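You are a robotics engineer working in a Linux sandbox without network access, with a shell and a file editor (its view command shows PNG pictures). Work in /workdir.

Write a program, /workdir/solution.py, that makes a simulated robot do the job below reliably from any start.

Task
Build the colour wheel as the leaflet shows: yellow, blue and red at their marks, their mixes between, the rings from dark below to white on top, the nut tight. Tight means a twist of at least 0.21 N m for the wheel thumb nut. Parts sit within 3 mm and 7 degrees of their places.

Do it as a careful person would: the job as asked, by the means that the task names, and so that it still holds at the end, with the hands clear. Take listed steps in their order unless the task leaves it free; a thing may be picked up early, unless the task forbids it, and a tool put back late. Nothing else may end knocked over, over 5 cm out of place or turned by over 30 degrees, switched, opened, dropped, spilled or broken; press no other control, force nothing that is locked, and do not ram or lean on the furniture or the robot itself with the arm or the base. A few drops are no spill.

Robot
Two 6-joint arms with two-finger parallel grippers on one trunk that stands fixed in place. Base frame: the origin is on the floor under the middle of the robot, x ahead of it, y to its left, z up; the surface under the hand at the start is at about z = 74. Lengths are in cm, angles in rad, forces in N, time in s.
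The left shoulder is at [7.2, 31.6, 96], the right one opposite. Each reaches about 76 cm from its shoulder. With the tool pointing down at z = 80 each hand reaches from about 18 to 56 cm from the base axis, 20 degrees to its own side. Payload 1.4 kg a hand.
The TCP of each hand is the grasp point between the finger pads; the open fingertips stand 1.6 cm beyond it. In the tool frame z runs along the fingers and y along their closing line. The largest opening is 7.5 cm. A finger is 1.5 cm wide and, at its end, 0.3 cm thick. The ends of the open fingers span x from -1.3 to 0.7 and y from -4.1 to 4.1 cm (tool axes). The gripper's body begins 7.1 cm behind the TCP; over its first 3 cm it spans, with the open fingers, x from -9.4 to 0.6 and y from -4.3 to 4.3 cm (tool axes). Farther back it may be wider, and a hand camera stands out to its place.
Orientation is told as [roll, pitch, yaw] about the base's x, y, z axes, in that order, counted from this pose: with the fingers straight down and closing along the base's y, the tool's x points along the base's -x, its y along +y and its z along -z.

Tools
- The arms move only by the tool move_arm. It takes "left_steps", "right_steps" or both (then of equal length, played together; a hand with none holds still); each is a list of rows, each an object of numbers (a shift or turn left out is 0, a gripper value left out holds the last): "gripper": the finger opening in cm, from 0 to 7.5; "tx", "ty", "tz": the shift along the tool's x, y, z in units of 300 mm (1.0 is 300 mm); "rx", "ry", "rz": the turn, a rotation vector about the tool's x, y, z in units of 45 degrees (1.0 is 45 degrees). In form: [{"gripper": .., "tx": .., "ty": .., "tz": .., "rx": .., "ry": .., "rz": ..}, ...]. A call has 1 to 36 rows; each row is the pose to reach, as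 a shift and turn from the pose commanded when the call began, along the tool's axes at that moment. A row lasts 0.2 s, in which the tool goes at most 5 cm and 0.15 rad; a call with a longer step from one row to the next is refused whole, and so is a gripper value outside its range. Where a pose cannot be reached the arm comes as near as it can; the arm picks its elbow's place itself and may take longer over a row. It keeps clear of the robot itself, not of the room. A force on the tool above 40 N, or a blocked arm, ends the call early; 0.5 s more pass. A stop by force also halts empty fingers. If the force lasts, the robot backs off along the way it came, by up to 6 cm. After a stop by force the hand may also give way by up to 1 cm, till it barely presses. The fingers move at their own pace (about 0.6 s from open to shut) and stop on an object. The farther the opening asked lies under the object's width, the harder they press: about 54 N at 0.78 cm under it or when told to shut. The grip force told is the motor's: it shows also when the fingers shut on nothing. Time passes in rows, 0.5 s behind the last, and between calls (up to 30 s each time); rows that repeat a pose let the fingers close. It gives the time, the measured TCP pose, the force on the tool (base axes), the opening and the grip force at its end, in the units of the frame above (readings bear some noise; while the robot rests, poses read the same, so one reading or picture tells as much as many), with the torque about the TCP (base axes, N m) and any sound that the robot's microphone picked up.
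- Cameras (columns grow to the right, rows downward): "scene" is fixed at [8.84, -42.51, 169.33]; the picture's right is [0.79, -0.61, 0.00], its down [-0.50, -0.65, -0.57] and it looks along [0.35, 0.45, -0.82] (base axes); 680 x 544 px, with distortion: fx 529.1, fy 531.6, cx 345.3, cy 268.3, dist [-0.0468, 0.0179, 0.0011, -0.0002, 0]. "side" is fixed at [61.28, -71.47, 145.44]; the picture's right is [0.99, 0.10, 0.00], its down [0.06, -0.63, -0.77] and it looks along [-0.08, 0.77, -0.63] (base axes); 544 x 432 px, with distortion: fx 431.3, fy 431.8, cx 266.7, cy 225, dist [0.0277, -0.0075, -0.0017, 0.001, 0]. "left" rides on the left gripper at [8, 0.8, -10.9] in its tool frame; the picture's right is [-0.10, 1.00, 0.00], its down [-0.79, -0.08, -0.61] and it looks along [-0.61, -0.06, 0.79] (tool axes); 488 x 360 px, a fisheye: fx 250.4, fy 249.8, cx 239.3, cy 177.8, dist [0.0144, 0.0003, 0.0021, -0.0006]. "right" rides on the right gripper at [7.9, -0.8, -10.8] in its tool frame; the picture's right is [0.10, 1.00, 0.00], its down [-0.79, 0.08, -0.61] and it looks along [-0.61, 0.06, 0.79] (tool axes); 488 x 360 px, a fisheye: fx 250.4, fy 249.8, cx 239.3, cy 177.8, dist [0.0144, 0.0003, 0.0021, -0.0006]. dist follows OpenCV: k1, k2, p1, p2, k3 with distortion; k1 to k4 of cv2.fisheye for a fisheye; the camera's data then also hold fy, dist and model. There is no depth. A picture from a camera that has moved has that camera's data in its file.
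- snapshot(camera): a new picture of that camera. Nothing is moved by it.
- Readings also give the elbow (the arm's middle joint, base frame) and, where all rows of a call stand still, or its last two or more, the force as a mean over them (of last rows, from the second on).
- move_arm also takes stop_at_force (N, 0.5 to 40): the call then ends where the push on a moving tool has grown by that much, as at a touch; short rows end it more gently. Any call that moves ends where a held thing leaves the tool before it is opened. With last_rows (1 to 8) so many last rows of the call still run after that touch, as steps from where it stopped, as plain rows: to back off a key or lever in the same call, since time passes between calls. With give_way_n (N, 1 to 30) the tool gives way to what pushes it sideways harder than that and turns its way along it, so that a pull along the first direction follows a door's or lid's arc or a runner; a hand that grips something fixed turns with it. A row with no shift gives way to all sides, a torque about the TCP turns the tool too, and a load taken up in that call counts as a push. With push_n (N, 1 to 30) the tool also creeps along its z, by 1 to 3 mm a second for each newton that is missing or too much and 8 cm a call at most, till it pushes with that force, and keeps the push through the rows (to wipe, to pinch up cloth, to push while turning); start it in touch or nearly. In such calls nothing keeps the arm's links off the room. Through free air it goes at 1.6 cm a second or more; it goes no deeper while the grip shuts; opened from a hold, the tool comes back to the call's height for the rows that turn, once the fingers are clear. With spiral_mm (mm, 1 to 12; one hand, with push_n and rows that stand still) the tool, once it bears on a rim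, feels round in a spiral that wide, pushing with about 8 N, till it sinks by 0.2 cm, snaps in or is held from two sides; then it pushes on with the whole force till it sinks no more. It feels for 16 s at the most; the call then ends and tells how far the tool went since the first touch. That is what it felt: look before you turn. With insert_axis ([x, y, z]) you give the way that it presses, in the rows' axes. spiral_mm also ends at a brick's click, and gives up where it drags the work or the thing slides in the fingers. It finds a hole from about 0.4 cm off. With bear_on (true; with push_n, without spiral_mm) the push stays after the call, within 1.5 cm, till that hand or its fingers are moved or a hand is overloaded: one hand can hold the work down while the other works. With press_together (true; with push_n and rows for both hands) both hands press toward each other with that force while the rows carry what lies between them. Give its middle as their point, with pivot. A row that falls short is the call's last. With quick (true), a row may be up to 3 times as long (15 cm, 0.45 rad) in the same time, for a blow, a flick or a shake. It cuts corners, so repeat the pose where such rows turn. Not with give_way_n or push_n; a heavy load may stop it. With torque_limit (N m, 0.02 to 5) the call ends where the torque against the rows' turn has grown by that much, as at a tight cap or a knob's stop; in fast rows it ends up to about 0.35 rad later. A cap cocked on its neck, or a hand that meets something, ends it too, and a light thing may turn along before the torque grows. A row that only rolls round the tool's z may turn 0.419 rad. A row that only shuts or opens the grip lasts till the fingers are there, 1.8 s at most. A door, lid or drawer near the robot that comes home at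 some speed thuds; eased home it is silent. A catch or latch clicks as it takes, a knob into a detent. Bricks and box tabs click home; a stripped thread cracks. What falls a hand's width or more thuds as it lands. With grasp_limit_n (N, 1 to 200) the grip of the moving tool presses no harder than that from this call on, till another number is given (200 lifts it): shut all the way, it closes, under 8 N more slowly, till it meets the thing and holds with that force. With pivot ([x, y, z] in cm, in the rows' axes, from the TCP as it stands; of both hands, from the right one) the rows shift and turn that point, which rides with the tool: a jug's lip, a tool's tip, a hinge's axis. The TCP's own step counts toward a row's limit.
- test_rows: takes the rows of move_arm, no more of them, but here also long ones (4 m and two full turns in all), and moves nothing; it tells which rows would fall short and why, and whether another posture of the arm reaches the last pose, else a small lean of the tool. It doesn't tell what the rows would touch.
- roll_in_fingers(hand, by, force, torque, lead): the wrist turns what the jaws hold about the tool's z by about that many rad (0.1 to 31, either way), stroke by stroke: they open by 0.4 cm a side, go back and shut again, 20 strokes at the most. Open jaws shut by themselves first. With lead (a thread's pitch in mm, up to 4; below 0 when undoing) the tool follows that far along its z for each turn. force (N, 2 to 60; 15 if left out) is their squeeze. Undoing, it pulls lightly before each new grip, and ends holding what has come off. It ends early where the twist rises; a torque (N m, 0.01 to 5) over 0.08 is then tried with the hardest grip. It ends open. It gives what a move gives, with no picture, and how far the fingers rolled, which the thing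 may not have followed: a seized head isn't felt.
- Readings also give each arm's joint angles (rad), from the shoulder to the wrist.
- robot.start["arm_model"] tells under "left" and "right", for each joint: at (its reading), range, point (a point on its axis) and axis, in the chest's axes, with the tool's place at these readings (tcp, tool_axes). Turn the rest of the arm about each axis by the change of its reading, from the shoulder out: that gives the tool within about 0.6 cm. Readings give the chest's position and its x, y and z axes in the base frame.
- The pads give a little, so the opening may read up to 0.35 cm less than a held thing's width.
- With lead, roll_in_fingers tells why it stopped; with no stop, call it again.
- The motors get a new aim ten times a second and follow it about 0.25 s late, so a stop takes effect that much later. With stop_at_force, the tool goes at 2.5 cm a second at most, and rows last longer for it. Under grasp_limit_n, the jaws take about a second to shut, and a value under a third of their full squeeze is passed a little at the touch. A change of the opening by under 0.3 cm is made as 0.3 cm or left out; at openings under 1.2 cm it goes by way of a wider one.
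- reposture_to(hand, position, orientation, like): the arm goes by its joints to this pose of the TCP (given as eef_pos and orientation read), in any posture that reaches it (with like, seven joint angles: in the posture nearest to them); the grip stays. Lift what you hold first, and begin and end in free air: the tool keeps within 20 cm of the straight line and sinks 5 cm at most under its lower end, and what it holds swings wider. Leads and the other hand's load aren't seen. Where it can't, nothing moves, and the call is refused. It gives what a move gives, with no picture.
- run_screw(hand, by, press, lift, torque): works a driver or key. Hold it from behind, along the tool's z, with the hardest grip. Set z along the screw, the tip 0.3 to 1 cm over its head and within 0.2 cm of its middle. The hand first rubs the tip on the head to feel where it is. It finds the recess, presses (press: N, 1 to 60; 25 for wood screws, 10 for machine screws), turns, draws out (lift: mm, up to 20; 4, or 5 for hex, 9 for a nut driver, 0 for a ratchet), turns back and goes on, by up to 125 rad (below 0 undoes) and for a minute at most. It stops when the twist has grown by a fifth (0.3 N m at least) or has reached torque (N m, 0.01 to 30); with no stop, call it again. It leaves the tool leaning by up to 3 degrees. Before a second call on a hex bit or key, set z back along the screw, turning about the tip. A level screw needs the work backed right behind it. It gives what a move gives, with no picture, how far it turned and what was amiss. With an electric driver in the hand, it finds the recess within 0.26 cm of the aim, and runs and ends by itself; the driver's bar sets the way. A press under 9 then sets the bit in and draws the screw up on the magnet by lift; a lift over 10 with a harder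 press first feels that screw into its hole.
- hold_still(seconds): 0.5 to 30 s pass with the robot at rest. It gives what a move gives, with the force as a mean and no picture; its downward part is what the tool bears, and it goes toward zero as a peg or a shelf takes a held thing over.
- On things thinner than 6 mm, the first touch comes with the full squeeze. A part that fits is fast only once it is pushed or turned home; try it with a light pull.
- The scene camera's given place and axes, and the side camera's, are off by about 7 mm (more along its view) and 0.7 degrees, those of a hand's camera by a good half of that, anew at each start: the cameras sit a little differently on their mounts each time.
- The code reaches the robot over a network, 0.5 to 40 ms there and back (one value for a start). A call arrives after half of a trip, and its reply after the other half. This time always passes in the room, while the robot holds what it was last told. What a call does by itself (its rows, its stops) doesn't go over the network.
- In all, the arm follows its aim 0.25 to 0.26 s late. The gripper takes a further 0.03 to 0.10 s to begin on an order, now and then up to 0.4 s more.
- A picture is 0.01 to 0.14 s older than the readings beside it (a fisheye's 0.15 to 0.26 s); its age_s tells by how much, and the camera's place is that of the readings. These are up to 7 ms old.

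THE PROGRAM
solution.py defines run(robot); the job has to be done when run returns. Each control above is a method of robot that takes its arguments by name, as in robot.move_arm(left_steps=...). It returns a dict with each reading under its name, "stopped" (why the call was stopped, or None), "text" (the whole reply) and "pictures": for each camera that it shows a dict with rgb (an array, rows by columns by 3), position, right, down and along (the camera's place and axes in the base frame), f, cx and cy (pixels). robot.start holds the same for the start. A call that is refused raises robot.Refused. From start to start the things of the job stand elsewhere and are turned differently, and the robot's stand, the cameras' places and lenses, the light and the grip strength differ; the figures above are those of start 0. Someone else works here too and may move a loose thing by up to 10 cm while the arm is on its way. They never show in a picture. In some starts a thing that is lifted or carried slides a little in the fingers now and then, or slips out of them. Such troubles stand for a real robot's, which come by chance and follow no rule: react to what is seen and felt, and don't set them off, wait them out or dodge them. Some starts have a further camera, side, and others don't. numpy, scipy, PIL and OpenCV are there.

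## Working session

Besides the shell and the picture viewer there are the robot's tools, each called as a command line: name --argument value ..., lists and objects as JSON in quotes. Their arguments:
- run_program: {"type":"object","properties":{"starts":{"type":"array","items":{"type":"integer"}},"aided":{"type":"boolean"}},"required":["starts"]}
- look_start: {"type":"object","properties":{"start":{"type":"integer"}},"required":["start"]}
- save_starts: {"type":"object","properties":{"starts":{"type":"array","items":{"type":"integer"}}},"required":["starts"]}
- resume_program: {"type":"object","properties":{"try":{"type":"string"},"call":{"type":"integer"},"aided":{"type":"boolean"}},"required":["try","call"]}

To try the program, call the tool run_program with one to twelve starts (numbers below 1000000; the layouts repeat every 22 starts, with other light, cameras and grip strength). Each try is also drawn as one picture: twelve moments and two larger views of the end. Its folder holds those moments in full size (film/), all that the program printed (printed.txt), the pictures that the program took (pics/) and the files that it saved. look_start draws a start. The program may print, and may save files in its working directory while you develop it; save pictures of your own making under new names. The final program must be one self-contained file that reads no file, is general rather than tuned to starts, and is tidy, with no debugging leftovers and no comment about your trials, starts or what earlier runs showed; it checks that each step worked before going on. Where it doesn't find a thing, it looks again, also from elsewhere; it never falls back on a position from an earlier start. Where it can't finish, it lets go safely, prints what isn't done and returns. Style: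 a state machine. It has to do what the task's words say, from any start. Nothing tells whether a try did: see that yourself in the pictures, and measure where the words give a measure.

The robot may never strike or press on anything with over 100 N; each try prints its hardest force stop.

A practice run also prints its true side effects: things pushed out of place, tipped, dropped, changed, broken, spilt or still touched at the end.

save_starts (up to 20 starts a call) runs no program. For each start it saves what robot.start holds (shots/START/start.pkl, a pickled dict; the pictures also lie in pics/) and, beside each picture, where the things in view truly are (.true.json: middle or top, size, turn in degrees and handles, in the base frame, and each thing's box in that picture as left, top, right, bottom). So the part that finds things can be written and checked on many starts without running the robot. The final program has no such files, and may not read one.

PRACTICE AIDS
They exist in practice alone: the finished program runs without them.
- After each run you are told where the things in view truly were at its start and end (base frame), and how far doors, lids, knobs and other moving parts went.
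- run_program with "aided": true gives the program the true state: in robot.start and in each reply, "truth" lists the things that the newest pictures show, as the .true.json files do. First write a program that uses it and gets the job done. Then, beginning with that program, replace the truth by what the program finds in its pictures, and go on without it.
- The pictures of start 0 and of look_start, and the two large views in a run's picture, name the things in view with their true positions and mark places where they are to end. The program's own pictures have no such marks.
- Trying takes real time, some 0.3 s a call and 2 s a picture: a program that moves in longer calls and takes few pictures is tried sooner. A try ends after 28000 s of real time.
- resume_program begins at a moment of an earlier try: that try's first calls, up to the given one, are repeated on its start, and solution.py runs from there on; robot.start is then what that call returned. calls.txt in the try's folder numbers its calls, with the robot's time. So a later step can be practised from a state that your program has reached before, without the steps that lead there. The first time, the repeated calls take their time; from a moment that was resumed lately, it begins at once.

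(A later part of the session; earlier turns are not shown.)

```bash
cd /workdir && cat src/p6_job.py
```

```text
# ---------------------------------------------------------------------------- the job

WORK_DISTANCE = 38.5    # how far before the shoulders the wheel has to stand for all of it to be in reach
LOOKOUTS = [(40, 12), (64, 14), (64, 44), (38, 44)]     # places to search, y counted from the board to each side
PATIENCE = 24           # attempts at one step
GENTLE = 15             # N: a squeeze that doesn't shoot a block out by its slanted sides
RUBS = [0, 0.9, -0.6]   # outward from the post, for a part that rests on the rim of its peg
HOPS = [(0, 0), (0.25, 0), (-0.25, 0), (0, 0.25), (0, -0.25), (0.45, 0), (-0.45, 0)]    # along and across the view
AWKWARD = 8             # the cost of a grasp above which the part is rather dragged to a better place first
NUT_OPENING = 4.7
NUT_TWIST = 0.34        # N m over the reading for a nut that runs free; 0.21 is asked for


class WheelLost(Exception):
    """The wheel isn't where it was last seen."""


class Job:
    """The state machine: each state is a method that returns the next state."""

    def __init__(self, robot):
        self.robot = robot
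        self.arms = [Arm(robot, hand) for hand in SIDE]
        self.parts = [Part(name) for name in LEAFLET_ORDER]
        self.bare_wheel = wheel_shape()
        self.wheel = self.home = self.board = self.scene = None
        self.arm = self.part = self.plan = self.blocker = None
        self.hold = self.nut_hold = None    # the tool in the axes of the part it carries, and of the nut it turns
        self.shunned, self.obstacles, self.free_twists = [], [], [0.1]
        self.attempts = self.misses = self.drags = self.surveys = self.clearings = 0
        self.lost, self.reviewed = True, False

    def run(self, state):
        while state is not None and self.attempts < 2 * PATIENCE:
            try:
                state = state()
            except WheelLost:
                self.lost, state = True, self.recover
            except (Interrupted, self.robot.Refused):
                for arm in self.arms:       # a stop resets what both arms were commanded
                    arm.astray = True
                self.attempts, state = self.attempts + 1, self.recover
        missing = [part.name for part in self.parts if not part.fitted]
        if missing:
            print('Not done: these parts are not fitted:', ', '.join(missing))
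        if self.displaced() > 4:
            print('Not done: the wheel is not back in its place.')

    # What is known, and how to get about in it.

    def relief(self, without=None):
        known = [part for part in self.parts if part is not without and (part.fitted or part.T is not None)]
        return Relief(self.board, self.wheel, known + self.obstacles)

    def built(self):
        return sum((part.body.moved(part.seat) for part in self.parts if part.fitted), self.bare_wheel)

    def displaced(self):
        return 0.0 if self.home is None else norm((self.wheel - self.home)[:2, 3])

    def work_place(self):
        return np.array([np.mean([arm.shoulder[0] for arm in self.arms]) + WORK_DISTANCE, *self.wheel[1:3, 3]])

    def held(self):
        return self.arm.T @ inv(self.hold)

    def height_over(self, seat):
        return apply(inv(seat), self.held()[:3, 3])[2]

    def on_stud(self, wheel, T):
        """Whether the part in hand is the nut, and at this pose has begun to run down its thread."""
        miss = (inv(wheel) @ T - self.part.seat)[:3, 3]
        return self.part.name == 'nut' and norm(miss[:2]) < 0.5 and abs(miss[2]) < 1.3

    def park(self):
        if self.arm is not None and norm((self.arm.T - self.arm.rest)[:3, 3]) > 3:
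            self.travel(self.arm, self.arm.rest, 7.5 if self.hold is None else None)

    def travel(self, arm, goal, opening=None):
        """Moves one arm, and what it holds, through free air; the other arm makes room first."""
        if arm is not self.arm:
            self.park()
        self.arm = arm
        points = np.r_[finger_skin(arm.opening), finger_skin(opening or 0), HAND_BULK]
        if self.hold is not None:
            points = np.r_[points, apply(inv(self.hold), self.part.body.edges['point'])]
        arm.travel(route(arm, self.relief(None if self.hold is None else self.part), goal, points), opening)

    # Looking.

    def overview(self):
        """The fixed camera's picture, with the arms out of its way."""
        self.park()
        view = View(self.robot.snapshot(camera='scene')['pictures']['scene'])
        if self.scene is not None:
            view.T = self.scene[0]
            view.balance(self.scene[1])
        return view

    def lookouts(self):
        """Pictures of the whole table: first the fixed camera's, then the hands' from one place after another."""
        yield self.overview()
        for arm in self.arms if self.hold is None else [self.arm]:
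            for x, y in LOOKOUTS:
                middle = 0 if self.board is None else self.board[1, 3]
                place = np.array([x, middle + SIDE[arm.hand] * y, TABLE_Z]) + RANDOM.uniform(-3, 3, 3) * [1, 1, 0]
                goal = next(viewpoints(arm, self.relief(), place, (25, 32)), None)
                if goal is not None:
                    self.travel(arm, goal, 7.5 if self.hold is None else None)
                    yield arm.look()

    def look_at(self, place, distances, variant=0):
        """A hand camera's picture of a place; each variant is taken from elsewhere."""
        relief = self.relief()
        arms = sorted(self.arms, key=lambda arm: arm.distance(place) - 5 * (arm is self.arm))
        views = [(arm, goal) for arm in arms for goal in viewpoints(arm, relief, place, distances)]
        if not views:
            return self.overview()
        self.travel(*views[variant * 7 % len(views)], 7.5)
        return self.arm.look()

    def sight_wheel(self, view, doubt):
        """The wheel's pose as this picture has it."""
        fit = track_wheel(view, self.built(), self.wheel, doubt)
        if fit.support < 0.4:
            fit = track_wheel(view, self.built(), self.wheel, doubt + 1.2)
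        if fit.support < 0.4:
            raise WheelLost
        self.wheel = level(fit.T, DISC_Z)
        return fit.T

    def accept(self, part, fit):
        """Updates where a loose part lies; False if the fit is too poor for that."""
        if fit.support > 0.5:
            floor = floor_under(apply(fit.T, part.corners), self.board, self.wheel).max()
            flat = tilt_of(fit.T) < 8 * DEG and abs(fit.T[2, 3] - part.height / 2 - floor) < 0.6
            part.T = level(fit.T, fit.T[2, 3]) if flat else fit.T
        return fit.support > 0.5

    def sight_part(self, view, part, doubt):
        """Whether the picture shows a part just about where it is thought to be."""
        return self.accept(part, track_part(view, part, [part.T], doubt))

    def sight_lying(self, view, part):
        """Whether the picture shows a part near its place, however it is turned and whatever it lies on."""
        fit = track_lying(view, part, part.T, self.board, self.wheel, 0.8)
        if fit.support < 0.7:
            farther = track_lying(view, part, part.T, self.board, self.wheel, 1.8)
            perched = track_part(view, part, headings(part, part.T), spread(0.8, 0.8, 12, 18))
            fit = max(fit, farther, key=lambda fit: fit.support)
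            fit = perched if perched.support > fit.support + 0.08 else fit
        if fit.support < 0.62:
            standing = track_upended(view, part, part.T, self.board, self.wheel)
            fit = standing if standing.support > fit.support + 0.08 else fit
        return self.accept(part, fit)

    def sight_held(self, view):
        """Updates how the part sits in the fingers, as far as the picture shows it, and masks it out."""
        camera, view.T = view.T, self.arm.mount
        fit = Fit(inv(self.hold), 0.45, 0)
        for doubt in ([0.2, 0.08, 0.2, 1 * DEG, 4 * DEG, 1 * DEG], [0.7, 0.15, 0.7, 4 * DEG, 15 * DEG, 4 * DEG]):
            if fit.support < 0.65:
                fit = max(fit, track_part(view, self.part, [inv(self.hold)], np.array(doubt), (0.3, 0.2, 0.15)),
                          key=lambda fit: fit.support)
        view.cover(apply(fit.T, self.part.corners), 4)
        view.T, self.hold = camera, inv(fit.T)

    def sight_seat(self, seat):
        """Looks at the held part and the wheel together, and gives the seat's pose."""
        view = self.arm.look()
        self.sight_held(view)
        return self.sight_wheel(view, 0.3) @ seat

    def seated(self, wheel, part):
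        miss = offset(inv(wheel) @ part.T, part.seat)
        return norm(miss[:2]) < 0.3 and abs(miss[2]) < 0.35 and (part.round or abs(miss[5]) < 7 * DEG)

    # Handling.

    def approach(self, arm, grasp, opening):
        """Brings the open fingers down round the part, correcting by sight; False if it has gone or is in the way."""
        part, planned = self.part, self.part.T
        self.travel(arm, raised(planned @ grasp, 3.8), opening)
        if not self.sight_part(arm.look(), part, spread(0.4, 0.4, 4, 5)) or norm((part.T - planned)[:2, 3]) > 1.3:
            return False
        goal = aimed = part.T @ grasp
        arm.settle(goal, arm.senses(goal), 2.6)
        if norm(offset(goal, arm.T)[:3]) > 0.35:
            aimed = nudge(goal, np.clip(offset(goal, arm.T), -0.6, 0.6))
            arm.settle(aimed, arm.senses(goal), 2.6)
        if 0.25 < arm.T[2, 3] - goal[2, 3] < 0.9:
            arm.slide(raised(aimed, goal[2, 3] - arm.T[2, 3]), start=aimed)
        if norm(offset(goal, arm.T)[:3]) > 0.9:
            self.shunned.append(goal)
            arm.slide(raised(arm.T, 4))
            return False
        return True

    def release(self, opening):
        """Eases off, then opens the fingers."""
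        self.arm.follow([self.arm.q])
        if self.hold is not None:
            self.part.T, self.hold = self.held(), None
        self.arm.grip(opening)

    def let_go(self, spare, rise):
        self.release(self.arm.opening + spare)
        self.arm.slide(raised(self.arm.T, rise))

    def thread(self, seat, hover, entry, sweep=0.0):
        """Lines the held part up over its peg or post and lets it down to entry, turning it by sweep if it's the nut.

        The seat is given in the wheel's axes, and the heights are counted from it. Gives the seat as it was seen
        once the part has gone on, else None.
        """
        arm = self.arm
        aimed = self.wheel @ raised(seat, hover) @ self.hold
        self.travel(arm, raised(aimed, 2.5))
        senses = arm.senses(aimed)
        hops = HOPS[:4] if sweep else list(HOPS)
        for _ in range(len(hops) + 3):
            arm.settle(aimed, senses)
            seen = self.sight_seat(seat)
            miss = offset(seen @ shift(UP * hover) @ self.hold, arm.T)
            aimed = nudge(aimed, miss)
            if arm.solve(aimed)[1] < -0.7 or not hops:
                break
            if norm(miss[:3]) > 0.6 or norm(miss[3:]) > 3 * DEG:
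                continue
            along, across = hops.pop(0)
            lowered = shift(along * np.cross(aimed[:3, 1], UP) + across * aimed[:3, 1]) @ raised(aimed, entry - hover)
            arm.settle(lowered, senses)
            if sweep:
                arm.swing(raised(seen, entry), self.hold, -sweep, force=-3 * UP)
            for rub in [] if sweep else RUBS:
                if self.height_over(seen) > entry + 0.12:
                    arm.slide(shift(rub * seen[:3, 0]) @ lowered, pace=0.25, force=-2.5 * UP, rest=2)
            if self.height_over(seen) < entry + 0.12:
                return seen
            arm.slide(raised(arm.T, 2))
            if sweep:
                arm.swing(raised(seen, 2) @ turn(-UP * sweep), self.hold, sweep)
        return None

    def stroke(self, start, sweep):
        """Turns the gripped nut in steps that shorten as it binds; True once it resists with the wanted twist."""
        turned, twists = 0.0, [0.0]
        while turned < sweep - DEG:
            step = min(sweep - turned, (18 if twists[-1] < 0.1 else 5 if twists[-1] < NUT_TWIST else 1.5) * DEG)
            path = [start @ turn(-UP * (turned + step * share)) @ self.nut_hold for share in (1 / 3, 2 / 3, 1)]
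            self.arm.follow([self.arm.solve(T)[0] for T in path], force=-UP, rest=1)
            turned += step
            twists.append(self.arm.twist - np.median(self.free_twists))
            if twists[-1] < 0.15:
                self.free_twists.append(self.arm.twist)
            if min(twists[-2:]) >= NUT_TWIST:
                return True
        return False

    def move_wheel(self, place):
        """Grips the post, or the rings on it, takes some of the weight and slides the wheel to a place.

        The wheel turns toward the side on which it bears, so the hand leans it against any turn that shows.
        """
        fitted = [part for part in self.parts if part.fitted]
        height = 5.6 if sum(part.round for part in fitted) in (2, 3) else 4.0
        middle, goal = self.wheel[:3, 3] + UP * height, pose(self.wheel[:3, :3], place)
        arm = min(self.arms, key=lambda arm: max(arm.distance(middle), arm.distance(place)))
        self.travel(arm, raised(facing(arm, middle, [-0.3, 0, 0.4], 37), 7), 7.5)
        aimed = facing(arm, apply(self.sight_wheel(arm.look(), 0.5), UP * height), [-0.3, 0, 0.4], 37)
        arm.slide(aimed)
        arm.grip(0)
        for _ in range(10 if arm.opening > 0.5 else 0):
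            miss, start = offset(goal, self.wheel), arm.T
            if norm(miss[:3]) < 0.8 or norm((aimed - start)[:3, 3]) > 7:
                break
            way = unit(miss[:3])
            aimed = shift(way * min(norm(miss[:3]), 2.3)) @ aimed
            lean = np.r_[0, 0, 0, -way * np.clip(0.4 * miss[5], -3 * DEG, 3 * DEG)]
            try:
                arm.slide(nudge(aimed, lean), force=6 * way + (3 + len(fitted) / 8) * UP, rest=2)
            finally:
                self.wheel = shift((arm.T - start)[:3, 3] * [1, 1, 0]) @ self.wheel
            self.sight_wheel(arm.look(), 1.0)
        arm.follow([arm.q] * 3)
        arm.grip(7.5)
        arm.slide(raised(arm.T, 8))
        self.sight_wheel(arm.look(), 1.0)

    # States: getting ready.

    def begin(self):
        """Takes both arms out of the fixed camera's way."""
        for arm in self.arms:
            arm.travel(arm.leg(arm.q, arm.solve(arm.rest)[0]), 7.5)
        return self.choose

    def choose(self):
        """Takes up what is due next; every step comes back here, whether it has worked or not."""
        if self.attempts > 4 and self.part is self.blocker and self.hold is None:
            self.blocker = None
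        part = self.blocker or next((part for part in self.parts if not part.fitted), None)
        if part is not self.part:
            self.part, self.shunned = part, []
            self.attempts = self.misses = self.drags = 0
        self.attempts += 1
        if self.attempts > PATIENCE:
            return self.withdraw if self.hold is None else self.set_down
        if self.lost:
            return self.locate_wheel
        if self.hold is not None:
            return self.carry
        if part is None:
            return self.return_wheel if self.displaced() > (2 if self.attempts < 5 else 4) else self.withdraw
        if self.surveys and not all(arm.calibrated for arm in self.arms):
            return self.calibrate
        if part.T is None or self.surveys < 2:
            return self.survey
        if part.round and not self.reviewed and not self.blocker:
            return self.review
        if norm(self.wheel[:3, 3] - self.work_place()) > (6 if part.round else 1.8) and self.attempts < 8:
            return self.draw_wheel
        return self.inspect

    def locate_wheel(self):
        """Looks for the wheel. Its first sighting also sets the fixed camera's tilt and colours, and finds the board."""
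        shape = self.built()
        for view in self.lookouts():
            fit = find_wheel(view, shape, [part for part in self.parts if part.fitted])
            if fit.support < 0.4:
                continue
            if self.scene is None and not view.fisheye:
                white = white_of(view, fit.T)
                view.balance(white)
                fit = refine(view, shape, fit.T, spread(1, 1, 0.8, 5), level(fit.T, DISC_Z))
                view.T = level(fit.T, DISC_Z) @ inv(fit.T) @ view.T
                self.scene = view.T, white
            self.wheel, self.lost = level(fit.T, DISC_Z), False
            self.board = find_board(view, self.wheel) if self.board is None else self.board
            for arm in self.arms:
                arm.wall = wall_beside(self.board)
            break
        return self.choose

    def survey(self):
        """Looks over the table for the loose parts: once in passing, once for them all, then for the one that's due."""
        loose = [part for part in self.parts if not part.fitted]
        wanted = [[], loose, [self.part]][min(self.surveys, 2)]
        self.surveys += 1
        for view in self.lookouts():
            if view.fisheye or self.misses % 4 < 2:
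                for part in self.parts:
                    if part.fitted:
                        view.cover(apply(self.wheel @ part.seat, part.corners), 1)
                found = find_parts(view, loose, self.board, self.wheel)
                for part in loose:
                    T = found.get(part.name, part.T)
                    if part.T is None or (not view.fisheye and norm((T - part.T)[:3, 3]) > 1.5):
                        part.T = T
            if all(part.T is not None for part in wanted):
                break
        return self.choose

    def calibrate(self):
        """Learns an arm's errors from pictures of the wheel, which must not have moved meanwhile."""
        arm = next(arm for arm in self.arms if not arm.calibrated)
        sightings, mounted = [], False
        for goal in sighting_poses(arm, self.relief(), self.wheel[:3, 3], 11):
            self.travel(arm, goal)
            mounted = mounted or arm.find_fingers()
            view = arm.look()
            fit = track_wheel(view, self.bare_wheel, self.wheel, 1.2 if len(sightings) < 3 else 0.5)
            if fit.support > 0.45 and mounted:
                arm.white = white_of(view, fit.T) if arm.white is None else arm.white
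                sightings.append((arm.q, self.wheel @ inv(fit.T) @ arm.T))
                arm.calibrate(sightings)
        fit = refine(self.overview(), self.bare_wheel, self.wheel, spread(0.5, 0.1, 0.3, 3))
        self.lost = self.scene is not None and (fit.support < 0.4 or norm((fit.T - self.wheel)[:2, 3]) > 0.3)
        if not self.lost and len(sightings) >= 9 - self.attempts // 2:
            arm.calibrated, self.attempts = True, 0
        return self.choose

    def draw_wheel(self):
        """Slides the wheel near enough for all of its pegs to be in reach."""
        self.home = self.wheel if self.home is None else self.home
        self.move_wheel(self.work_place())
        return self.choose

    # States: one part's way to its seat.

    def inspect(self):
        """Looks at the part and its neighbours from close by."""
        part = self.part
        view = self.look_at(part.T[:3, 3], (12, 17, 24, 34), self.misses)
        for other in self.parts:
            if not other.fitted and other.T is not None and 0 < norm((other.T - part.T)[:3, 3]) < 10:
                self.accept(other, track_lying(view, other, other.T, self.board, self.wheel, 0.7))
        at_seat = norm((self.wheel @ part.seat - part.T)[:2, 3]) < 1.2
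        if not (at_seat and self.sight_part(view, part, spread(0.4, 0.7, 5, 5)) or self.sight_lying(view, part)):
            self.misses += 1
            part.T = None
            return self.choose
        if norm((self.wheel @ part.seat - part.T)[:2, 3]) < 1.2:
            return self.verdict(view) or self.decide
        return self.decide

    def verdict(self, view):
        """The next state if the part just sighted is on its peg or post, else None."""
        wheel = self.sight_wheel(view, 0.3)
        if self.part.name == 'nut':
            return self.take_nut if self.on_stud(wheel, self.part.T) else None
        self.part.fitted = self.seated(wheel, self.part)
        return self.choose if self.part.fitted else None

    def decide(self):
        """Plans how to take the part."""
        part, relief = self.part, self.relief(self.part)
        corners = apply(part.T, part.corners)
        sunk = (floor_under(corners, self.board, self.wheel, -1.0) - corners[:, 2]).max()
        part.T = raised(part.T, np.clip(sunk, -0.3, 0.7))
        finals = seat_options(self.arms, relief, self.wheel, part)
        self.plan = None if upended(part.T) else make_plan(self.arms, relief, part, finals, self.shunned)
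        return self.drag if self.plan is None or self.plan.cost > AWKWARD + 1.5 * self.drags else self.pick

    def drag(self):
        """Hooks the shut fingers in the part's hole and draws it to a better place; one on its side is pushed over."""
        part, found = self.part, plan_drag(self.arms, self.relief(self.part), self.part)
        self.drags += 1
        if found is None:
            self.misses += 1
            return self.make_room if self.plan is None else self.pick
        arm, touch, way = found
        grasp = inv(part.T) @ raised(touch, 0 if upended(part.T) else 0.6)
        if not self.approach(arm, grasp, 0.0):
            return self.choose
        if upended(part.T):
            arm.slide(shift(way) @ arm.T, pace=0.4)
            part.T = shift(way / 2) @ part.T
        else:
            touch = raised(part.T @ grasp, -0.9)
            arm.slide(touch, pace=0.4, force=-2 * UP)
            arm.slide(shift(way) @ touch, pace=0.4, start=touch, force=unit(way) - 3 * UP)
            moved = offset(arm.T, touch)[:3]
            if moved[2] > -0.7:     # else the fingers have slid off
                part.T = shift(moved * [1, 1, 0]) @ part.T
        arm.slide(raised(arm.T, 5))
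        return self.choose

    def make_room(self):
        """For a part that can be neither taken nor dragged: has its nearest neighbour set aside first."""
        near = [(norm((other.T - self.part.T)[:3, 3]), index) for index, other in enumerate(self.parts)
                if other is not self.part and not other.fitted and other.T is not None]
        if near and min(near)[0] < 10 and self.misses > 1 and self.clearings < 6:
            self.blocker, self.clearings = self.parts[min(near)[1]], self.clearings + 1
        return self.choose

    def pick(self):
        """Takes the part and lifts it."""
        part, (_, arm, grasp, opening, _) = self.part, self.plan
        if not self.approach(arm, grasp.T, opening):
            return self.choose
        slip = offset(inv(arm.T) @ part.T, inv(grasp.T)) * [1, 0, 1, 0, 1, 0]
        arm.grip(0, 200 if grasp.final or part.round else GENTLE)
        self.hold = inv(nudge(inv(grasp.T), slip))
        if abs(arm.opening - grasp.width + 0.15) > (0.45 if grasp.final or part.round else 1.8):
            self.shunned.append(arm.T)
            self.release(opening)
            arm.slide(raised(arm.T, 4))
            return self.choose
        arm.slide(raised(arm.T, 3))
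        self.sight_held(arm.look())
        return self.carry

    def carry(self):
        """Sends the held part to its seat, if it can be brought there the way it sits in the fingers."""
        if self.arm.opening < 1.5:
            self.hold = self.part.T = None
            return self.choose
        relief = self.relief(self.part)
        if (self.blocker or not self.plan.direct
                or seating(self.arm, relief, self.wheel, self.part, self.hold, 0.5)[0] == math.inf):
            return self.set_down
        return self.fit_nut if self.part.name == 'nut' else self.fit_ring if self.part.round else self.fit_block

    def set_down(self):
        """Puts the part down where it can be taken anew, or else back where it lay."""
        arm, part, relief = self.arm, self.part, self.relief(self.part)
        stop = staging(arm, relief, part, self.hold, arm.opening, seat_options(self.arms, relief, self.wheel, part))[1]
        lying = part.T if stop is None else stop @ stance(part, self.hold)
        self.travel(arm, raised(lying, 3) @ self.hold)
        self.sight_held(arm.look())
        arm.slide(raised(lying, -0.3) @ self.hold, pace=0.5, force=-1.5 * UP)
        if stop is not None and self.height_over(stop) > 1.2:       # something unseen lies there
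            self.obstacles.append(Part('blue'))
            self.obstacles[-1].T = stop
            arm.slide(raised(arm.T, 3))
            return self.choose
        self.let_go(1.5, 3.5)
        part.T, self.blocker = lying if stop is None else level(part.T, stop[2, 3]), None
        return self.choose

    def fit_block(self):
        """Puts the block on its peg and presses it down."""
        seat = self.thread(self.part.seat, 2.2, 0.85)
        if seat is None:
            return self.regrasp
        self.arm.slide(raised(self.arm.T, -0.2 - self.height_over(seat)), pace=0.4, force=-2 * UP)
        self.let_go(0.7, 3.5)
        return self.check

    def fit_ring(self):
        """Threads the ring on the post, and lets it down as far as the hand can go."""
        arm, part = self.arm, self.part
        lowest = seating(arm, self.relief(part), self.wheel, part, self.hold)[1]
        top = level(lowest, POST_HEIGHT + part.height / 2)
        seat = self.thread(top, 0.7, -0.6)
        if seat is None:
            return self.regrasp
        arm.slide(raised(arm.T, lowest[2, 3] - top[2, 3] - self.height_over(seat)), pace=0.5)
        self.let_go(1.5, 3)
        part.T = self.wheel @ part.seat
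        return self.check

    def fit_nut(self):
        """Sets the nut on the stud and starts it with a first turn."""
        start, sweep = nut_stroke(self.arm, raised(self.wheel, POST_HEIGHT + self.part.height / 2), self.hold)
        if self.thread(inv(self.wheel) @ start, 0.7, -0.4, sweep) is None:
            return self.regrasp
        self.let_go(1.5, 3)
        self.attempts //= 2
        return self.check

    def regrasp(self):
        """Gives up on the way the part is held."""
        self.shunned.append(self.part.T @ self.hold)
        self.plan = self.plan._replace(direct=False)
        return self.choose

    def check(self):
        """Makes sure by sight that the part has gone to its place."""
        view = self.arm.look()
        return self.sight_part(view, self.part, spread(0.3, 0.5, 4, 4)) and self.verdict(view) or self.choose

    # States: the nut.

    def take_nut(self):
        """Brings the open hand down round the nut on its stud."""
        options = seat_options(self.arms, self.relief(self.part), self.wheel, self.part)
        if not options:
            return self.choose
        _, arm, grasp = options[0]
        self.nut_hold, self.part.T = grasp.T, nut_stroke(arm, self.part.T, grasp.T)[0]
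        return self.run_nut if self.approach(arm, grasp.T, NUT_OPENING) else self.choose

    def run_nut(self):
        """Turns the nut on, stroke by stroke, until it is tight or gets no further."""
        arm, nut, hold, heights = self.arm, self.part, self.nut_hold, []
        while len(heights) < 12 or heights[-1] < heights[-12] - 0.1:
            heights.append(nut.T[2, 3])
            start, sweep = nut_stroke(arm, nut.T, hold)
            back = wrap(heading(start[:3, 0]) - heading((arm.T @ inv(hold))[:3, 0]))
            arm.swing(start @ turn(-UP * back), hold, back)
            arm.grip(0)
            if abs(arm.opening - nut.width + 0.1) > 0.5:
                break
            tight = self.stroke(start, sweep)
            self.release(NUT_OPENING)
            nut.T = upright(start[:3, 3], heading((arm.T @ inv(hold))[:3, 0]))
            view = arm.look()
            if not self.sight_part(view, nut, spread(0.3, 0.3, 2, 1)):
                break
            if tight:
                nut.fitted = self.seated(self.sight_wheel(view, 0.3), nut)
                break
        return self.recover

    # States: finishing, and trouble.

    def review(self):
        """Looks the blocks over once more before the rings hide them; one that doesn't show in its seat is taken up again."""
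        doubtful = [part for part in self.parts if not part.round]
        for variant in range(3):
            view = self.look_at(self.wheel[:3, 3], (19, 24), variant)
            wheel = self.sight_wheel(view, 0.5)
            for part in list(doubtful):
                part.T = wheel @ part.seat
                if self.sight_part(view, part, spread(0.15, 0.15, 1, 2)) and self.seated(wheel, part):
                    doubtful.remove(part)
            if not doubtful:
                break
        for part in doubtful:
            part.T, part.fitted = self.wheel @ part.seat, False
        self.reviewed = True
        return self.choose

    def return_wheel(self):
        """Slides the wheel back to where it stood."""
        self.move_wheel(self.home[:3, 3])
        return self.choose

    def recover(self):
        """After a move that ended early: frees the hand, and finds out whether it still has its part."""
        arm = self.arm
        if arm is None:
            return self.begin
        if self.hold is not None:
            arm.command([arm.aim] * 4)
            if arm.opening < 1.5:
                self.hold = self.part.T = None
        if self.hold is None or self.on_stud(self.wheel, self.held()):
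            self.release(arm.opening + 1.5)
        arm.slide(raised(arm.T, 4))
        if self.hold is not None:
            self.sight_held(arm.look())
        return self.choose

    def withdraw(self):
        """Takes the hands clear."""
        self.park()


def run(robot):
    job = Job(robot)
    job.run(job.begin)
```

```bash
cd /workdir && cat src/p4_arm.py && cat src/p5_plan.py | head -150
```

```text
# ---------------------------------------------------------------------------- the arms

STIFFNESS = np.array([80, 80, 80, 40, 10, 10])                  # N m/rad
FRICTION = np.array([7, 27, 18, 20, 17, 14]) / 1000             # how far a moving joint trails its aim
BACKLASH = np.array([0.2, 0.11, 0.05, 0.16, 0.2, 0.22]) * DEG
SMALLEST_STEP = np.array([2, 3, 4, 5, 6, 8]) / 1000
AIM_MIN = np.maximum(Q_MIN + 0.005, [-9, -9, 0.3, -9, -9, -9])     # the elbow is never asked to be quite straight
# What the readings miss: joint offsets, sag under weight, the stand's pose, the tool's pose.
ERROR_MEAN = np.r_[np.array([0, 0.5, 0, -1, 0, 0, 0, 0.02, -0.03, 0.24, -0.1, 0]) * DEG,
                   0.2, 0, -0.1, 0, -0.5 * DEG, 0, 0, 0, -0.1, 0, 0, 0]
ERROR_SPREAD = np.r_[np.array([1.5, 1.5, 1.5, 3, 3, 3, 0.01, 0.04, 0.04, 0.25, 0.2, 0.01]) * DEG,
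                     spread(1, 0.3, 0.3, 0.5), spread(0.06, 0.08, 0.3, 0.3)]

RESTS = {'left': (32 * DEG, [28, 44, 100]), 'right': (-50 * DEG, [23, -51, 100])}
NEAREST_WALL = 56.0     # how far left the arms may go until the board has shown where the table ends


class Interrupted(Exception):
    """A move ended early, or can't be made."""


def true_joints(q, errors):
    fore = q[1] + q[2] - math.pi / 2
    wrist = fore + q[3] - math.pi / 2
    on_wrist = -1.3 * math.sin(wrist) * math.sin(q[4])
    on_elbow = on_wrist + 5.5 * math.cos(fore - 0.2)
    weight = [0, on_elbow + 8 * math.sin(q[1]), on_elbow, on_wrist, -math.cos(wrist) * math.cos(q[4]), 0]
    return q + errors[:6] + errors[6:12] * weight


def eased(count):
    t = np.arange(1, count + 1) / count
    return t * t * (3 - 2 * t)


class Arm:
    """One arm. Its joints are soft and stick, so each aim leads the wanted angle by the joint's friction."""

    def __init__(self, robot, hand):
        self.robot, self.hand = robot, hand
        self.mount, self.white = nominal_mount(hand), None
        self.lead = np.array([FRICTION, FRICTION]) + BACKLASH
        azimuth, place = RESTS[hand]
        self.rest = pose(tool_axes(azimuth, 8 * DEG), place)
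        self.wall = NEAREST_WALL
        self.aim, self.astray, self.calibrated = None, True, False
        self.set_errors(ERROR_MEAN)
        self.read(robot.start)

    def set_errors(self, errors):
        self.errors = errors
        self.stand, self.wrist = nudge(np.eye(4), errors[12:18]), nudge(np.eye(4), errors[18:])

    def read(self, reply):
        self.reply, self.opening = reply, reply[self.hand + '_opening']
        motors = np.delete(reply[self.hand + '_joint angles'], 2)
        if self.hand == 'left':
            motors = motors * [-1, 1, 1, 1, -1, -1] + [0, 0, 0, 0, math.pi, 0]
        if self.aim is None:
            self.aim = motors
        self.q = motors - BACKLASH * np.clip((self.aim - motors) / FRICTION, -1, 1)

    def pose_at(self, q):
        return self.stand @ forward(self.hand, true_joints(q, self.errors)) @ self.wrist

    @property
    def T(self):
        return self.pose_at(self.q)

    @property
    def shoulder(self):
        return apply(self.stand, SHOULDER[self.hand])

    @property
    def twist(self):
        """The torque on the tool about the vertical."""
        return self.reply[self.hand + '_torque'][2]

    def distance(self, place):
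        return norm((place - self.shoulder)[:2])

    def solve(self, T):
        """Joints for a pose, and the room that is left to the arm's limits, roughly in cm."""
        wanted, slack = inverse(self.hand, inv(self.stand) @ T @ inv(self.wrist))
        q = 2 * wanted - true_joints(wanted, self.errors)
        q += wanted - true_joints(q, self.errors)
        camera = apply(T, [9.5, 0, -11.5]) - self.shoulder
        body_room = math.hypot(camera[0], camera[1]) - 12 + max(0.0, -8 - camera[2])
        wall_room = self.wall - 9.5 - apply(T, [-4.4, 0, -22])[1]
        return q, min(slack - 0.25, body_room, wall_room, 15 * (np.minimum(q - Q_MIN, Q_MAX - q).min() - 0.04))

    def resync(self):
        """After a stop or a row that fell short the commanded pose is unknown; this sets it to where the arm stands."""
        T = forward(self.hand, self.q)
        angles = Rotation.from_matrix(T[:3, :3] @ TOOL_DOWN).as_euler('xyz')
        try:
            reply = self.robot.reposture_to(hand=self.hand, position=T[:3, 3].tolist(), orientation=angles.tolist())
        except self.robot.Refused:
            return
        self.aim, self.astray = None if reply['stopped'] else self.q, bool(reply['stopped'])
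        self.read(reply)

    def command(self, aims, opening=None, **options):
        """Sends the aims as rows, with further rows between any that lie too far apart."""
        rows, last = [], self.aim
        for aim in aims:
            step = offset(forward(self.hand, aim), forward(self.hand, last))
            count = math.ceil(max(norm(step[:3]) / 4.6, norm(step[3:]) / 0.14, 1e-9))
            rows += [last + (aim - last) * (k + 1) / count for k in range(count)]
            last = aim
        for first in range(0, len(rows), 36):
            origin, steps = inv(forward(self.hand, self.aim)), []
            for aim in rows[first:first + 36]:
                T = origin @ forward(self.hand, aim)
                values = np.r_[T[:3, 3] / 30, rotvec(T[:3, :3]) / (45 * DEG)].tolist()
                steps.append(dict(zip(('tx', 'ty', 'tz', 'rx', 'ry', 'rz'), values)))
                if opening is not None:
                    steps[-1]['gripper'] = float(np.clip(opening, 0, 7.5))
            reply = self.robot.move_arm(**{self.hand + '_steps': steps}, **options)
            if reply['stopped'] or 'out of reach' in reply['text']:
                self.aim, self.astray = None, True
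                self.read(reply)
                raise Interrupted
            self.aim = aim
            self.read(reply)

    def follow(self, path, opening=None, force=(0, 0, 0), twist=(0, 0, 0), rest=3, **options):
        """Takes the joints along a path, the tool pushing with a force (N) and a twist (N m) in base axes."""
        path = np.array([self.q] + list(path))
        push, aims = np.clip(self.aim - self.q, -self.lead[1], self.lead[0]), []
        senses = np.sign(np.diff(path, axis=0).round(6)) * (np.ptp(path, axis=0) > SMALLEST_STEP)
        for last, q, sense in zip(path, path[1:], senses):
            load = jacobian(self.hand, q).T @ np.r_[np.divide(force, 100), twist] / STIFFNESS
            wanted = np.where(sense == 0, push, np.where(sense > 0, self.lead[0], -self.lead[1]))
            reversal = np.linspace(push, wanted, 1 + math.ceil(abs(wanted - push).max() / 0.035 - 0.3))[1:]
            aims += list(last + reversal + load) + [q + wanted + load]
            push = wanted
        self.command(np.clip(aims + aims[-1:] * rest, AIM_MIN, Q_MAX - 0.005), opening, **options)

    def travel(self, path, opening=None):
        """Follows a path through free air, and learns each joint's friction from how far it trails at the end."""
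        if self.astray:
            self.resync()
        self.follow(path, opening)
        self.astray |= (abs(self.aim - self.q) > FRICTION + 0.035).any()
        run = path[-1] - path[max(-5, -len(path))]
        trail = (self.aim - self.q) * np.sign(run)
        for lead, driven in zip(self.lead, (run > 0.025, run < -0.025)):
            lead += 0.25 * np.clip(trail - lead, -0.4 * FRICTION, 0.4 * FRICTION) * driven

    def leg(self, a, b):
        """An eased path from one set of joint angles to another."""
        step = offset(self.pose_at(b), self.pose_at(a))
        count = math.ceil(1.5 * max(norm(step[:3]) / 3.8, norm(step[3:]) / 0.125, abs(b - a).max() / 0.125) + 2)
        return [a + (b - a) * share for share in eased(count)]

    def slide(self, goal, pace=0.8, start=None, **options):
        """Straight to a pose, at about pace cm a row."""
        start = self.T if start is None else start
        step = offset(goal, start)
        count = math.ceil(max(norm(step[:3]) / pace, norm(step[3:]) / 0.06) + 2)
        self.follow([self.solve(nudge(start, step * share))[0] for share in eased(count)], **options)

    def swing(self, centre, hold, angle, **options):
        """Turns the tool about the z axis of a pose; hold is the tool in that pose's axes."""
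        shares = eased(math.ceil(abs(angle) / (5.5 * DEG)) + 2)
        self.follow([self.solve(centre @ turn(UP * angle * share) @ hold)[0] for share in shares], **options)

    def senses(self, goal):
        """The way in which each joint turns as the tool comes down to a pose."""
        return np.where(self.solve(goal)[0] >= self.solve(raised(goal, 2))[0], 1, -1)

    def settle(self, goal, senses, rise=2.0):
        """Comes down to a pose from above, each joint from a given side, so that its friction and play repeat."""
        end, top = self.solve(goal)[0], self.solve(raised(goal, rise))[0]
        down = np.maximum((end - top) * senses, 0) * senses
        swing = np.maximum(0.022 - abs(down), 0) * senses
        early = np.r_[eased(3), np.ones(4)]
        path = [end - down * (1 - share) - swing * (1 - part) for share, part in zip(eased(7), early)]
        self.follow(self.leg(self.q, end - down) + [end - down - swing] + path)

    def grip(self, opening, squeeze=200):
        self.command([self.aim] * (4 if squeeze == 200 else 8), opening, grasp_limit_n=squeeze)

    def look(self, masked=True):
        view = View(self.robot.snapshot(camera=self.hand)['pictures'][self.hand])
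        if self.white is not None:
            view.balance(self.white)
        view.T = self.mount
        if masked:
            view.cover(PALM, 3)
            for side in (1, -1):
                for points in (FINGER_TIP, FINGER_ROOT):
                    view.cover(finger_points(points, side, self.opening), 2)
        view.T = self.T @ self.mount
        return view

    def find_fingers(self):
        """Learns where the hand camera really sits, from the outline of the open fingers."""
        view = self.look(masked=False)
        view.T = self.mount
        fit = refine(view, finger_shape(self.opening), np.eye(4), spread(0.3, 0.3, 1.5, 1.5), reaches=(16, 10, 6, 3, 2))
        if fit.support > 0.75:
            self.mount = inv(fit.T) @ self.mount
        return fit.support > 0.75

    def calibrate(self, sightings):
        """Fits the arm's errors to pairs of joint angles and the pose in which the tool truly was."""
        def misfit(errors):
            self.set_errors(errors)
            misses = [offset(self.pose_at(q), T) / spread(0.12, 0.12, 0.25, 0.25) for q, T in sightings]
            return np.r_[np.ravel(misses), (errors - ERROR_MEAN) / ERROR_SPREAD]

        self.set_errors(least_squares(misfit, self.errors, x_scale=ERROR_SPREAD, loss='soft_l1', f_scale=2,
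                                      max_nfev=8).x)


# ---------------------------------------------------------------------------- room to move, and grasps

def grid(xs, ys, zs):
    return np.array([[x, y, z] for x in xs for y in ys for z in zs], float)


FINGER_SKIN = np.array([[x, y, z] for z, thick in ((1.62, 0.2), (1, 0.3), (0.3, 0.4), (-0.5, 0.5), (-1.5, 0.7),
                                                   (-2.7, 1.2), (-4, 1.7), (-5.5, 2.4))
                        for x in np.linspace(0.85 * z - 1.8, 0.87, round(4 - 0.7 * z)) for y in (0.05, thick)])
HAND_BULK = np.r_[grid(np.linspace(-9.4, 0.95, 8), np.linspace(-6, 6, 9), [-6.5]),
                  grid([-9.4, 0.95], np.linspace(-5, 5, 7), [-8.3, -10.1]),
                  extrude(circle(3.3, 12), -13, -17) + [-4.4, 0, 0],
                  grid(np.linspace(0, 7, 6), [0], [-11.2]),
                  grid([7.3, 10.2], [-2.3, -0.8, 0.8, 2.3], [-11.8]), grid([8.7], [-2.3, -0.8, 0.8, 2.3], [-10.3])]
SHUT_HAND_BULK = HAND_BULK.clip([-99, -4.4, -99], [99, 4.4, 99])


def finger_skin(opening):
    return np.r_[finger_points(FINGER_SKIN, 1, opening), finger_points(FINGER_SKIN, -1, opening)]


def wall_beside(board):
    return NEAREST_WALL if board is None else board[1, 3] + TABLE_HALF


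class Relief:
    """How high things stand on the table, once with a narrow and once with a wide berth round them."""
    STEP, CORNER = 0.2, np.array([10.0, -85.0])

    def __init__(self, board, wheel, parts):
        self.board = board
        self.narrow = np.full((400, 850), TABLE_Z, np.float32)
        self.narrow[:, self.cells(np.array([0, wall_beside(board)]))[1]:] = 200
        self.add(extrude(oblong(0, 17, 45), 0, 91))     # the robot's own stand
        if board is not None:
            self.add(apply(board, extrude(oblong(0, *BOARD_HALF), 0, 0)))
            self.add(apply(board, extrude(LEAFLET, 0, 35)))
        if wheel is not None:
            self.add(apply(wheel, extrude(circle(DISC_RADIUS, 24), 0, 0)))
            self.add(apply(wheel, extrude(circle(0.6, 8), 0, POST_HEIGHT)))
            for angle in np.arange(12) * 30 * DEG:
                self.add(apply(wheel @ turn(UP * angle), extrude(oblong(PEG_RADIUS, 0.8, 0.4), 0, PEG_HEIGHT)))
        for part in parts:
            self.add(apply(wheel @ part.seat if part.fitted else part.T, part.corners))
        self.wide = cv2.dilate(self.narrow, cv2.getStructuringElement(cv2.MORPH_ELLIPSE, (13, 13)))

    def cells(self, points):
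        return ((points[..., :2] - self.CORNER) / self.STEP).round().astype(np.int32)

    def add(self, points):
        mask = np.zeros(self.narrow.shape, np.uint8)
        cv2.fillConvexPoly(mask, cv2.convexHull(np.ascontiguousarray(self.cells(points)[:, ::-1])), 1)
        np.maximum(self.narrow, points[:, 2].max(), out=self.narrow, where=mask > 0)

    def height(self, points, wide=False):
        cells = np.clip(self.cells(points), 0, np.array(self.narrow.shape) - 1)
        return (self.wide if wide else self.narrow)[cells[..., 0], cells[..., 1]]

    def headroom(self, T, points, wide=False):
        points = apply(T, points)
        return (points[:, 2] - self.height(points, wide)).min()

    def inland(self, place):
        """Whether a place is well away from the table's edges."""
        return (place[..., 0] > 24) & (abs(place[..., 1] - self.board[1, 3]) < TABLE_HALF - 8)

    def screens(self, target, eye):
        """Whether something stands between a place and a camera."""
        line = np.linspace(target, eye, 30)
        line = line[norm((line - target)[:, :2], axis=1) > 3.5]
        return bool((self.height(line, wide=True) > line[:, 2]).any())


def route(arm, relief, goal, points):
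    """The lowest way to a pose, up, across and down, on which these points of the hand clear everything."""
    start, end = arm.T, arm.solve(goal)[0]
    for z in min(start[2, 3], goal[2, 3]) + np.array([0, 2.5, 5, 8, 12, 17, 23]):
        a, b = (arm.solve(raised(T, z - T[2, 3]))[0] if z > T[2, 3] + 0.5 else q
                for T, q in ((start, arm.q), (goal, end)))
        if all(relief.headroom(arm.pose_at(q), points, wide=True) > 1.3
               for q in np.linspace(a, b, 3 * len(arm.leg(a, b)))):
            break
    stops = [arm.q, a, b, end]
    return [q for a, b in zip(stops, stops[1:]) if a is not b for q in arm.leg(a, b)]


def facing(arm, target, spot, lean, roll=0.0):
    """The tool's pose in which the target lies at a spot given in tool axes."""
    R = tool_axes(heading(target - arm.shoulder), lean * DEG, roll * DEG)
    return pose(R, target - R @ spot)


def viewpoints(arm, relief, target, distances):
    """Poses from which the hand camera sees a place; first those from which it shows near by and a little aslant."""
    rated = []
    for distance, lean, (roll, aside) in product(distances, range(-10, 51, 10),
                                                 ((0, 0), (90, 0), (-90, 0), (90, 0.4), (-90, -0.4))):
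        T = facing(arm, target, [4.5 - distance / 8, aside * distance, distance], lean, roll)
        eye = apply(T, arm.mount[:3, 3])
        slant = math.acos(unit(eye - target)[2])
        rated.append((distance / 8 + abs(slant / DEG - 32) / 10 + abs(roll) / 70 + 3 * relief.screens(target, eye), T))
    for _, T in sorted(rated, key=lambda entry: entry[0]):
        if arm.solve(T)[1] > 1 and relief.headroom(T, np.r_[finger_skin(7.5), HAND_BULK], wide=True) > 1.5:
            yield T


def sighting_poses(arm, relief, target, count):
    """Widely differing poses from which the hand camera sees the wheel, in the order of a short tour."""
    found = []
    for _ in range(600):
        aside, lean, roll, *spot = RANDOM.uniform([-1.3, 0, -1.7, -3, -6, 13], [1.3, 0.8, 1.7, 8, 6, 21])
        R = tool_axes(heading(target - arm.shoulder) + aside, lean, roll - aside)
        T = pose(R, target - R @ spot)
        q, room = arm.solve(T)
        if room > 1.5 and relief.headroom(T, np.r_[finger_skin(7.5), HAND_BULK], wide=True) > 3.5:
            found.append((q * [3, 2, 1, 1, 1, 0.5], T))
    chosen, tour = found[:1], []
    while len(chosen) < min(count, len(found)):
        chosen.append(max(found, key=lambda entry: min(norm(entry[0] - q) for q, _ in chosen)))
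    while chosen:
        last = tour[-1] if tour else facing(arm, target, [0, 0, 0], 20)
        tour.append(chosen.pop(np.argmin([norm((T - last)[:3, :3]) for _, T in chosen]))[1])
    return tour


Grasp = namedtuple('Grasp', 'T width final cost')           # T: the tool in the part's axes; final: fit for the seat
Plan = namedtuple('Plan', 'cost arm grasp opening direct')  # direct: the part isn't set down on its way


def pinch(part, direction, lean, along=0.0, gap=0.4):
    """The tool in a part's axes, its lowest corner gap above the part's foot, and the width between its fingers."""
    R = tool_axes(0, lean)
    tip = FINGER_TIP[[0, 2]] @ R.T
    place = np.array([along - 0.8 * math.sin(lean), 0, gap - part.height / 2 - tip[:, 2].min()])
    outline = part.body.edges['point'] @ rot(UP * direction)
    ahead = outline[:, 0] - place[0]
    across = outline[(ahead < tip[1, 0] + 0.9) & (ahead > tip[0, 0] - 0.5 - 1.5 * math.tan(lean)), 1]
    place[1] = (across.min() + across.max()) / 2
    return turn(UP * direction) @ pose(R, place), np.ptp(across)


def square_grasps(part):
    """Ways to hold a part for fitting it: a block by its inner and outer face, the nut with the wrist above it."""
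    if part.round:
        ways = [(k * 15 * DEG, 0, 0.35) for k in range(24)]
    else:
        ways = [(side * 90 * DEG, along, gap) for side in (1, -1)
                for along, gap in ((0, 0.4), (0.5, 0.4), (-0.5, 0.4), (0, 0.75))]
```

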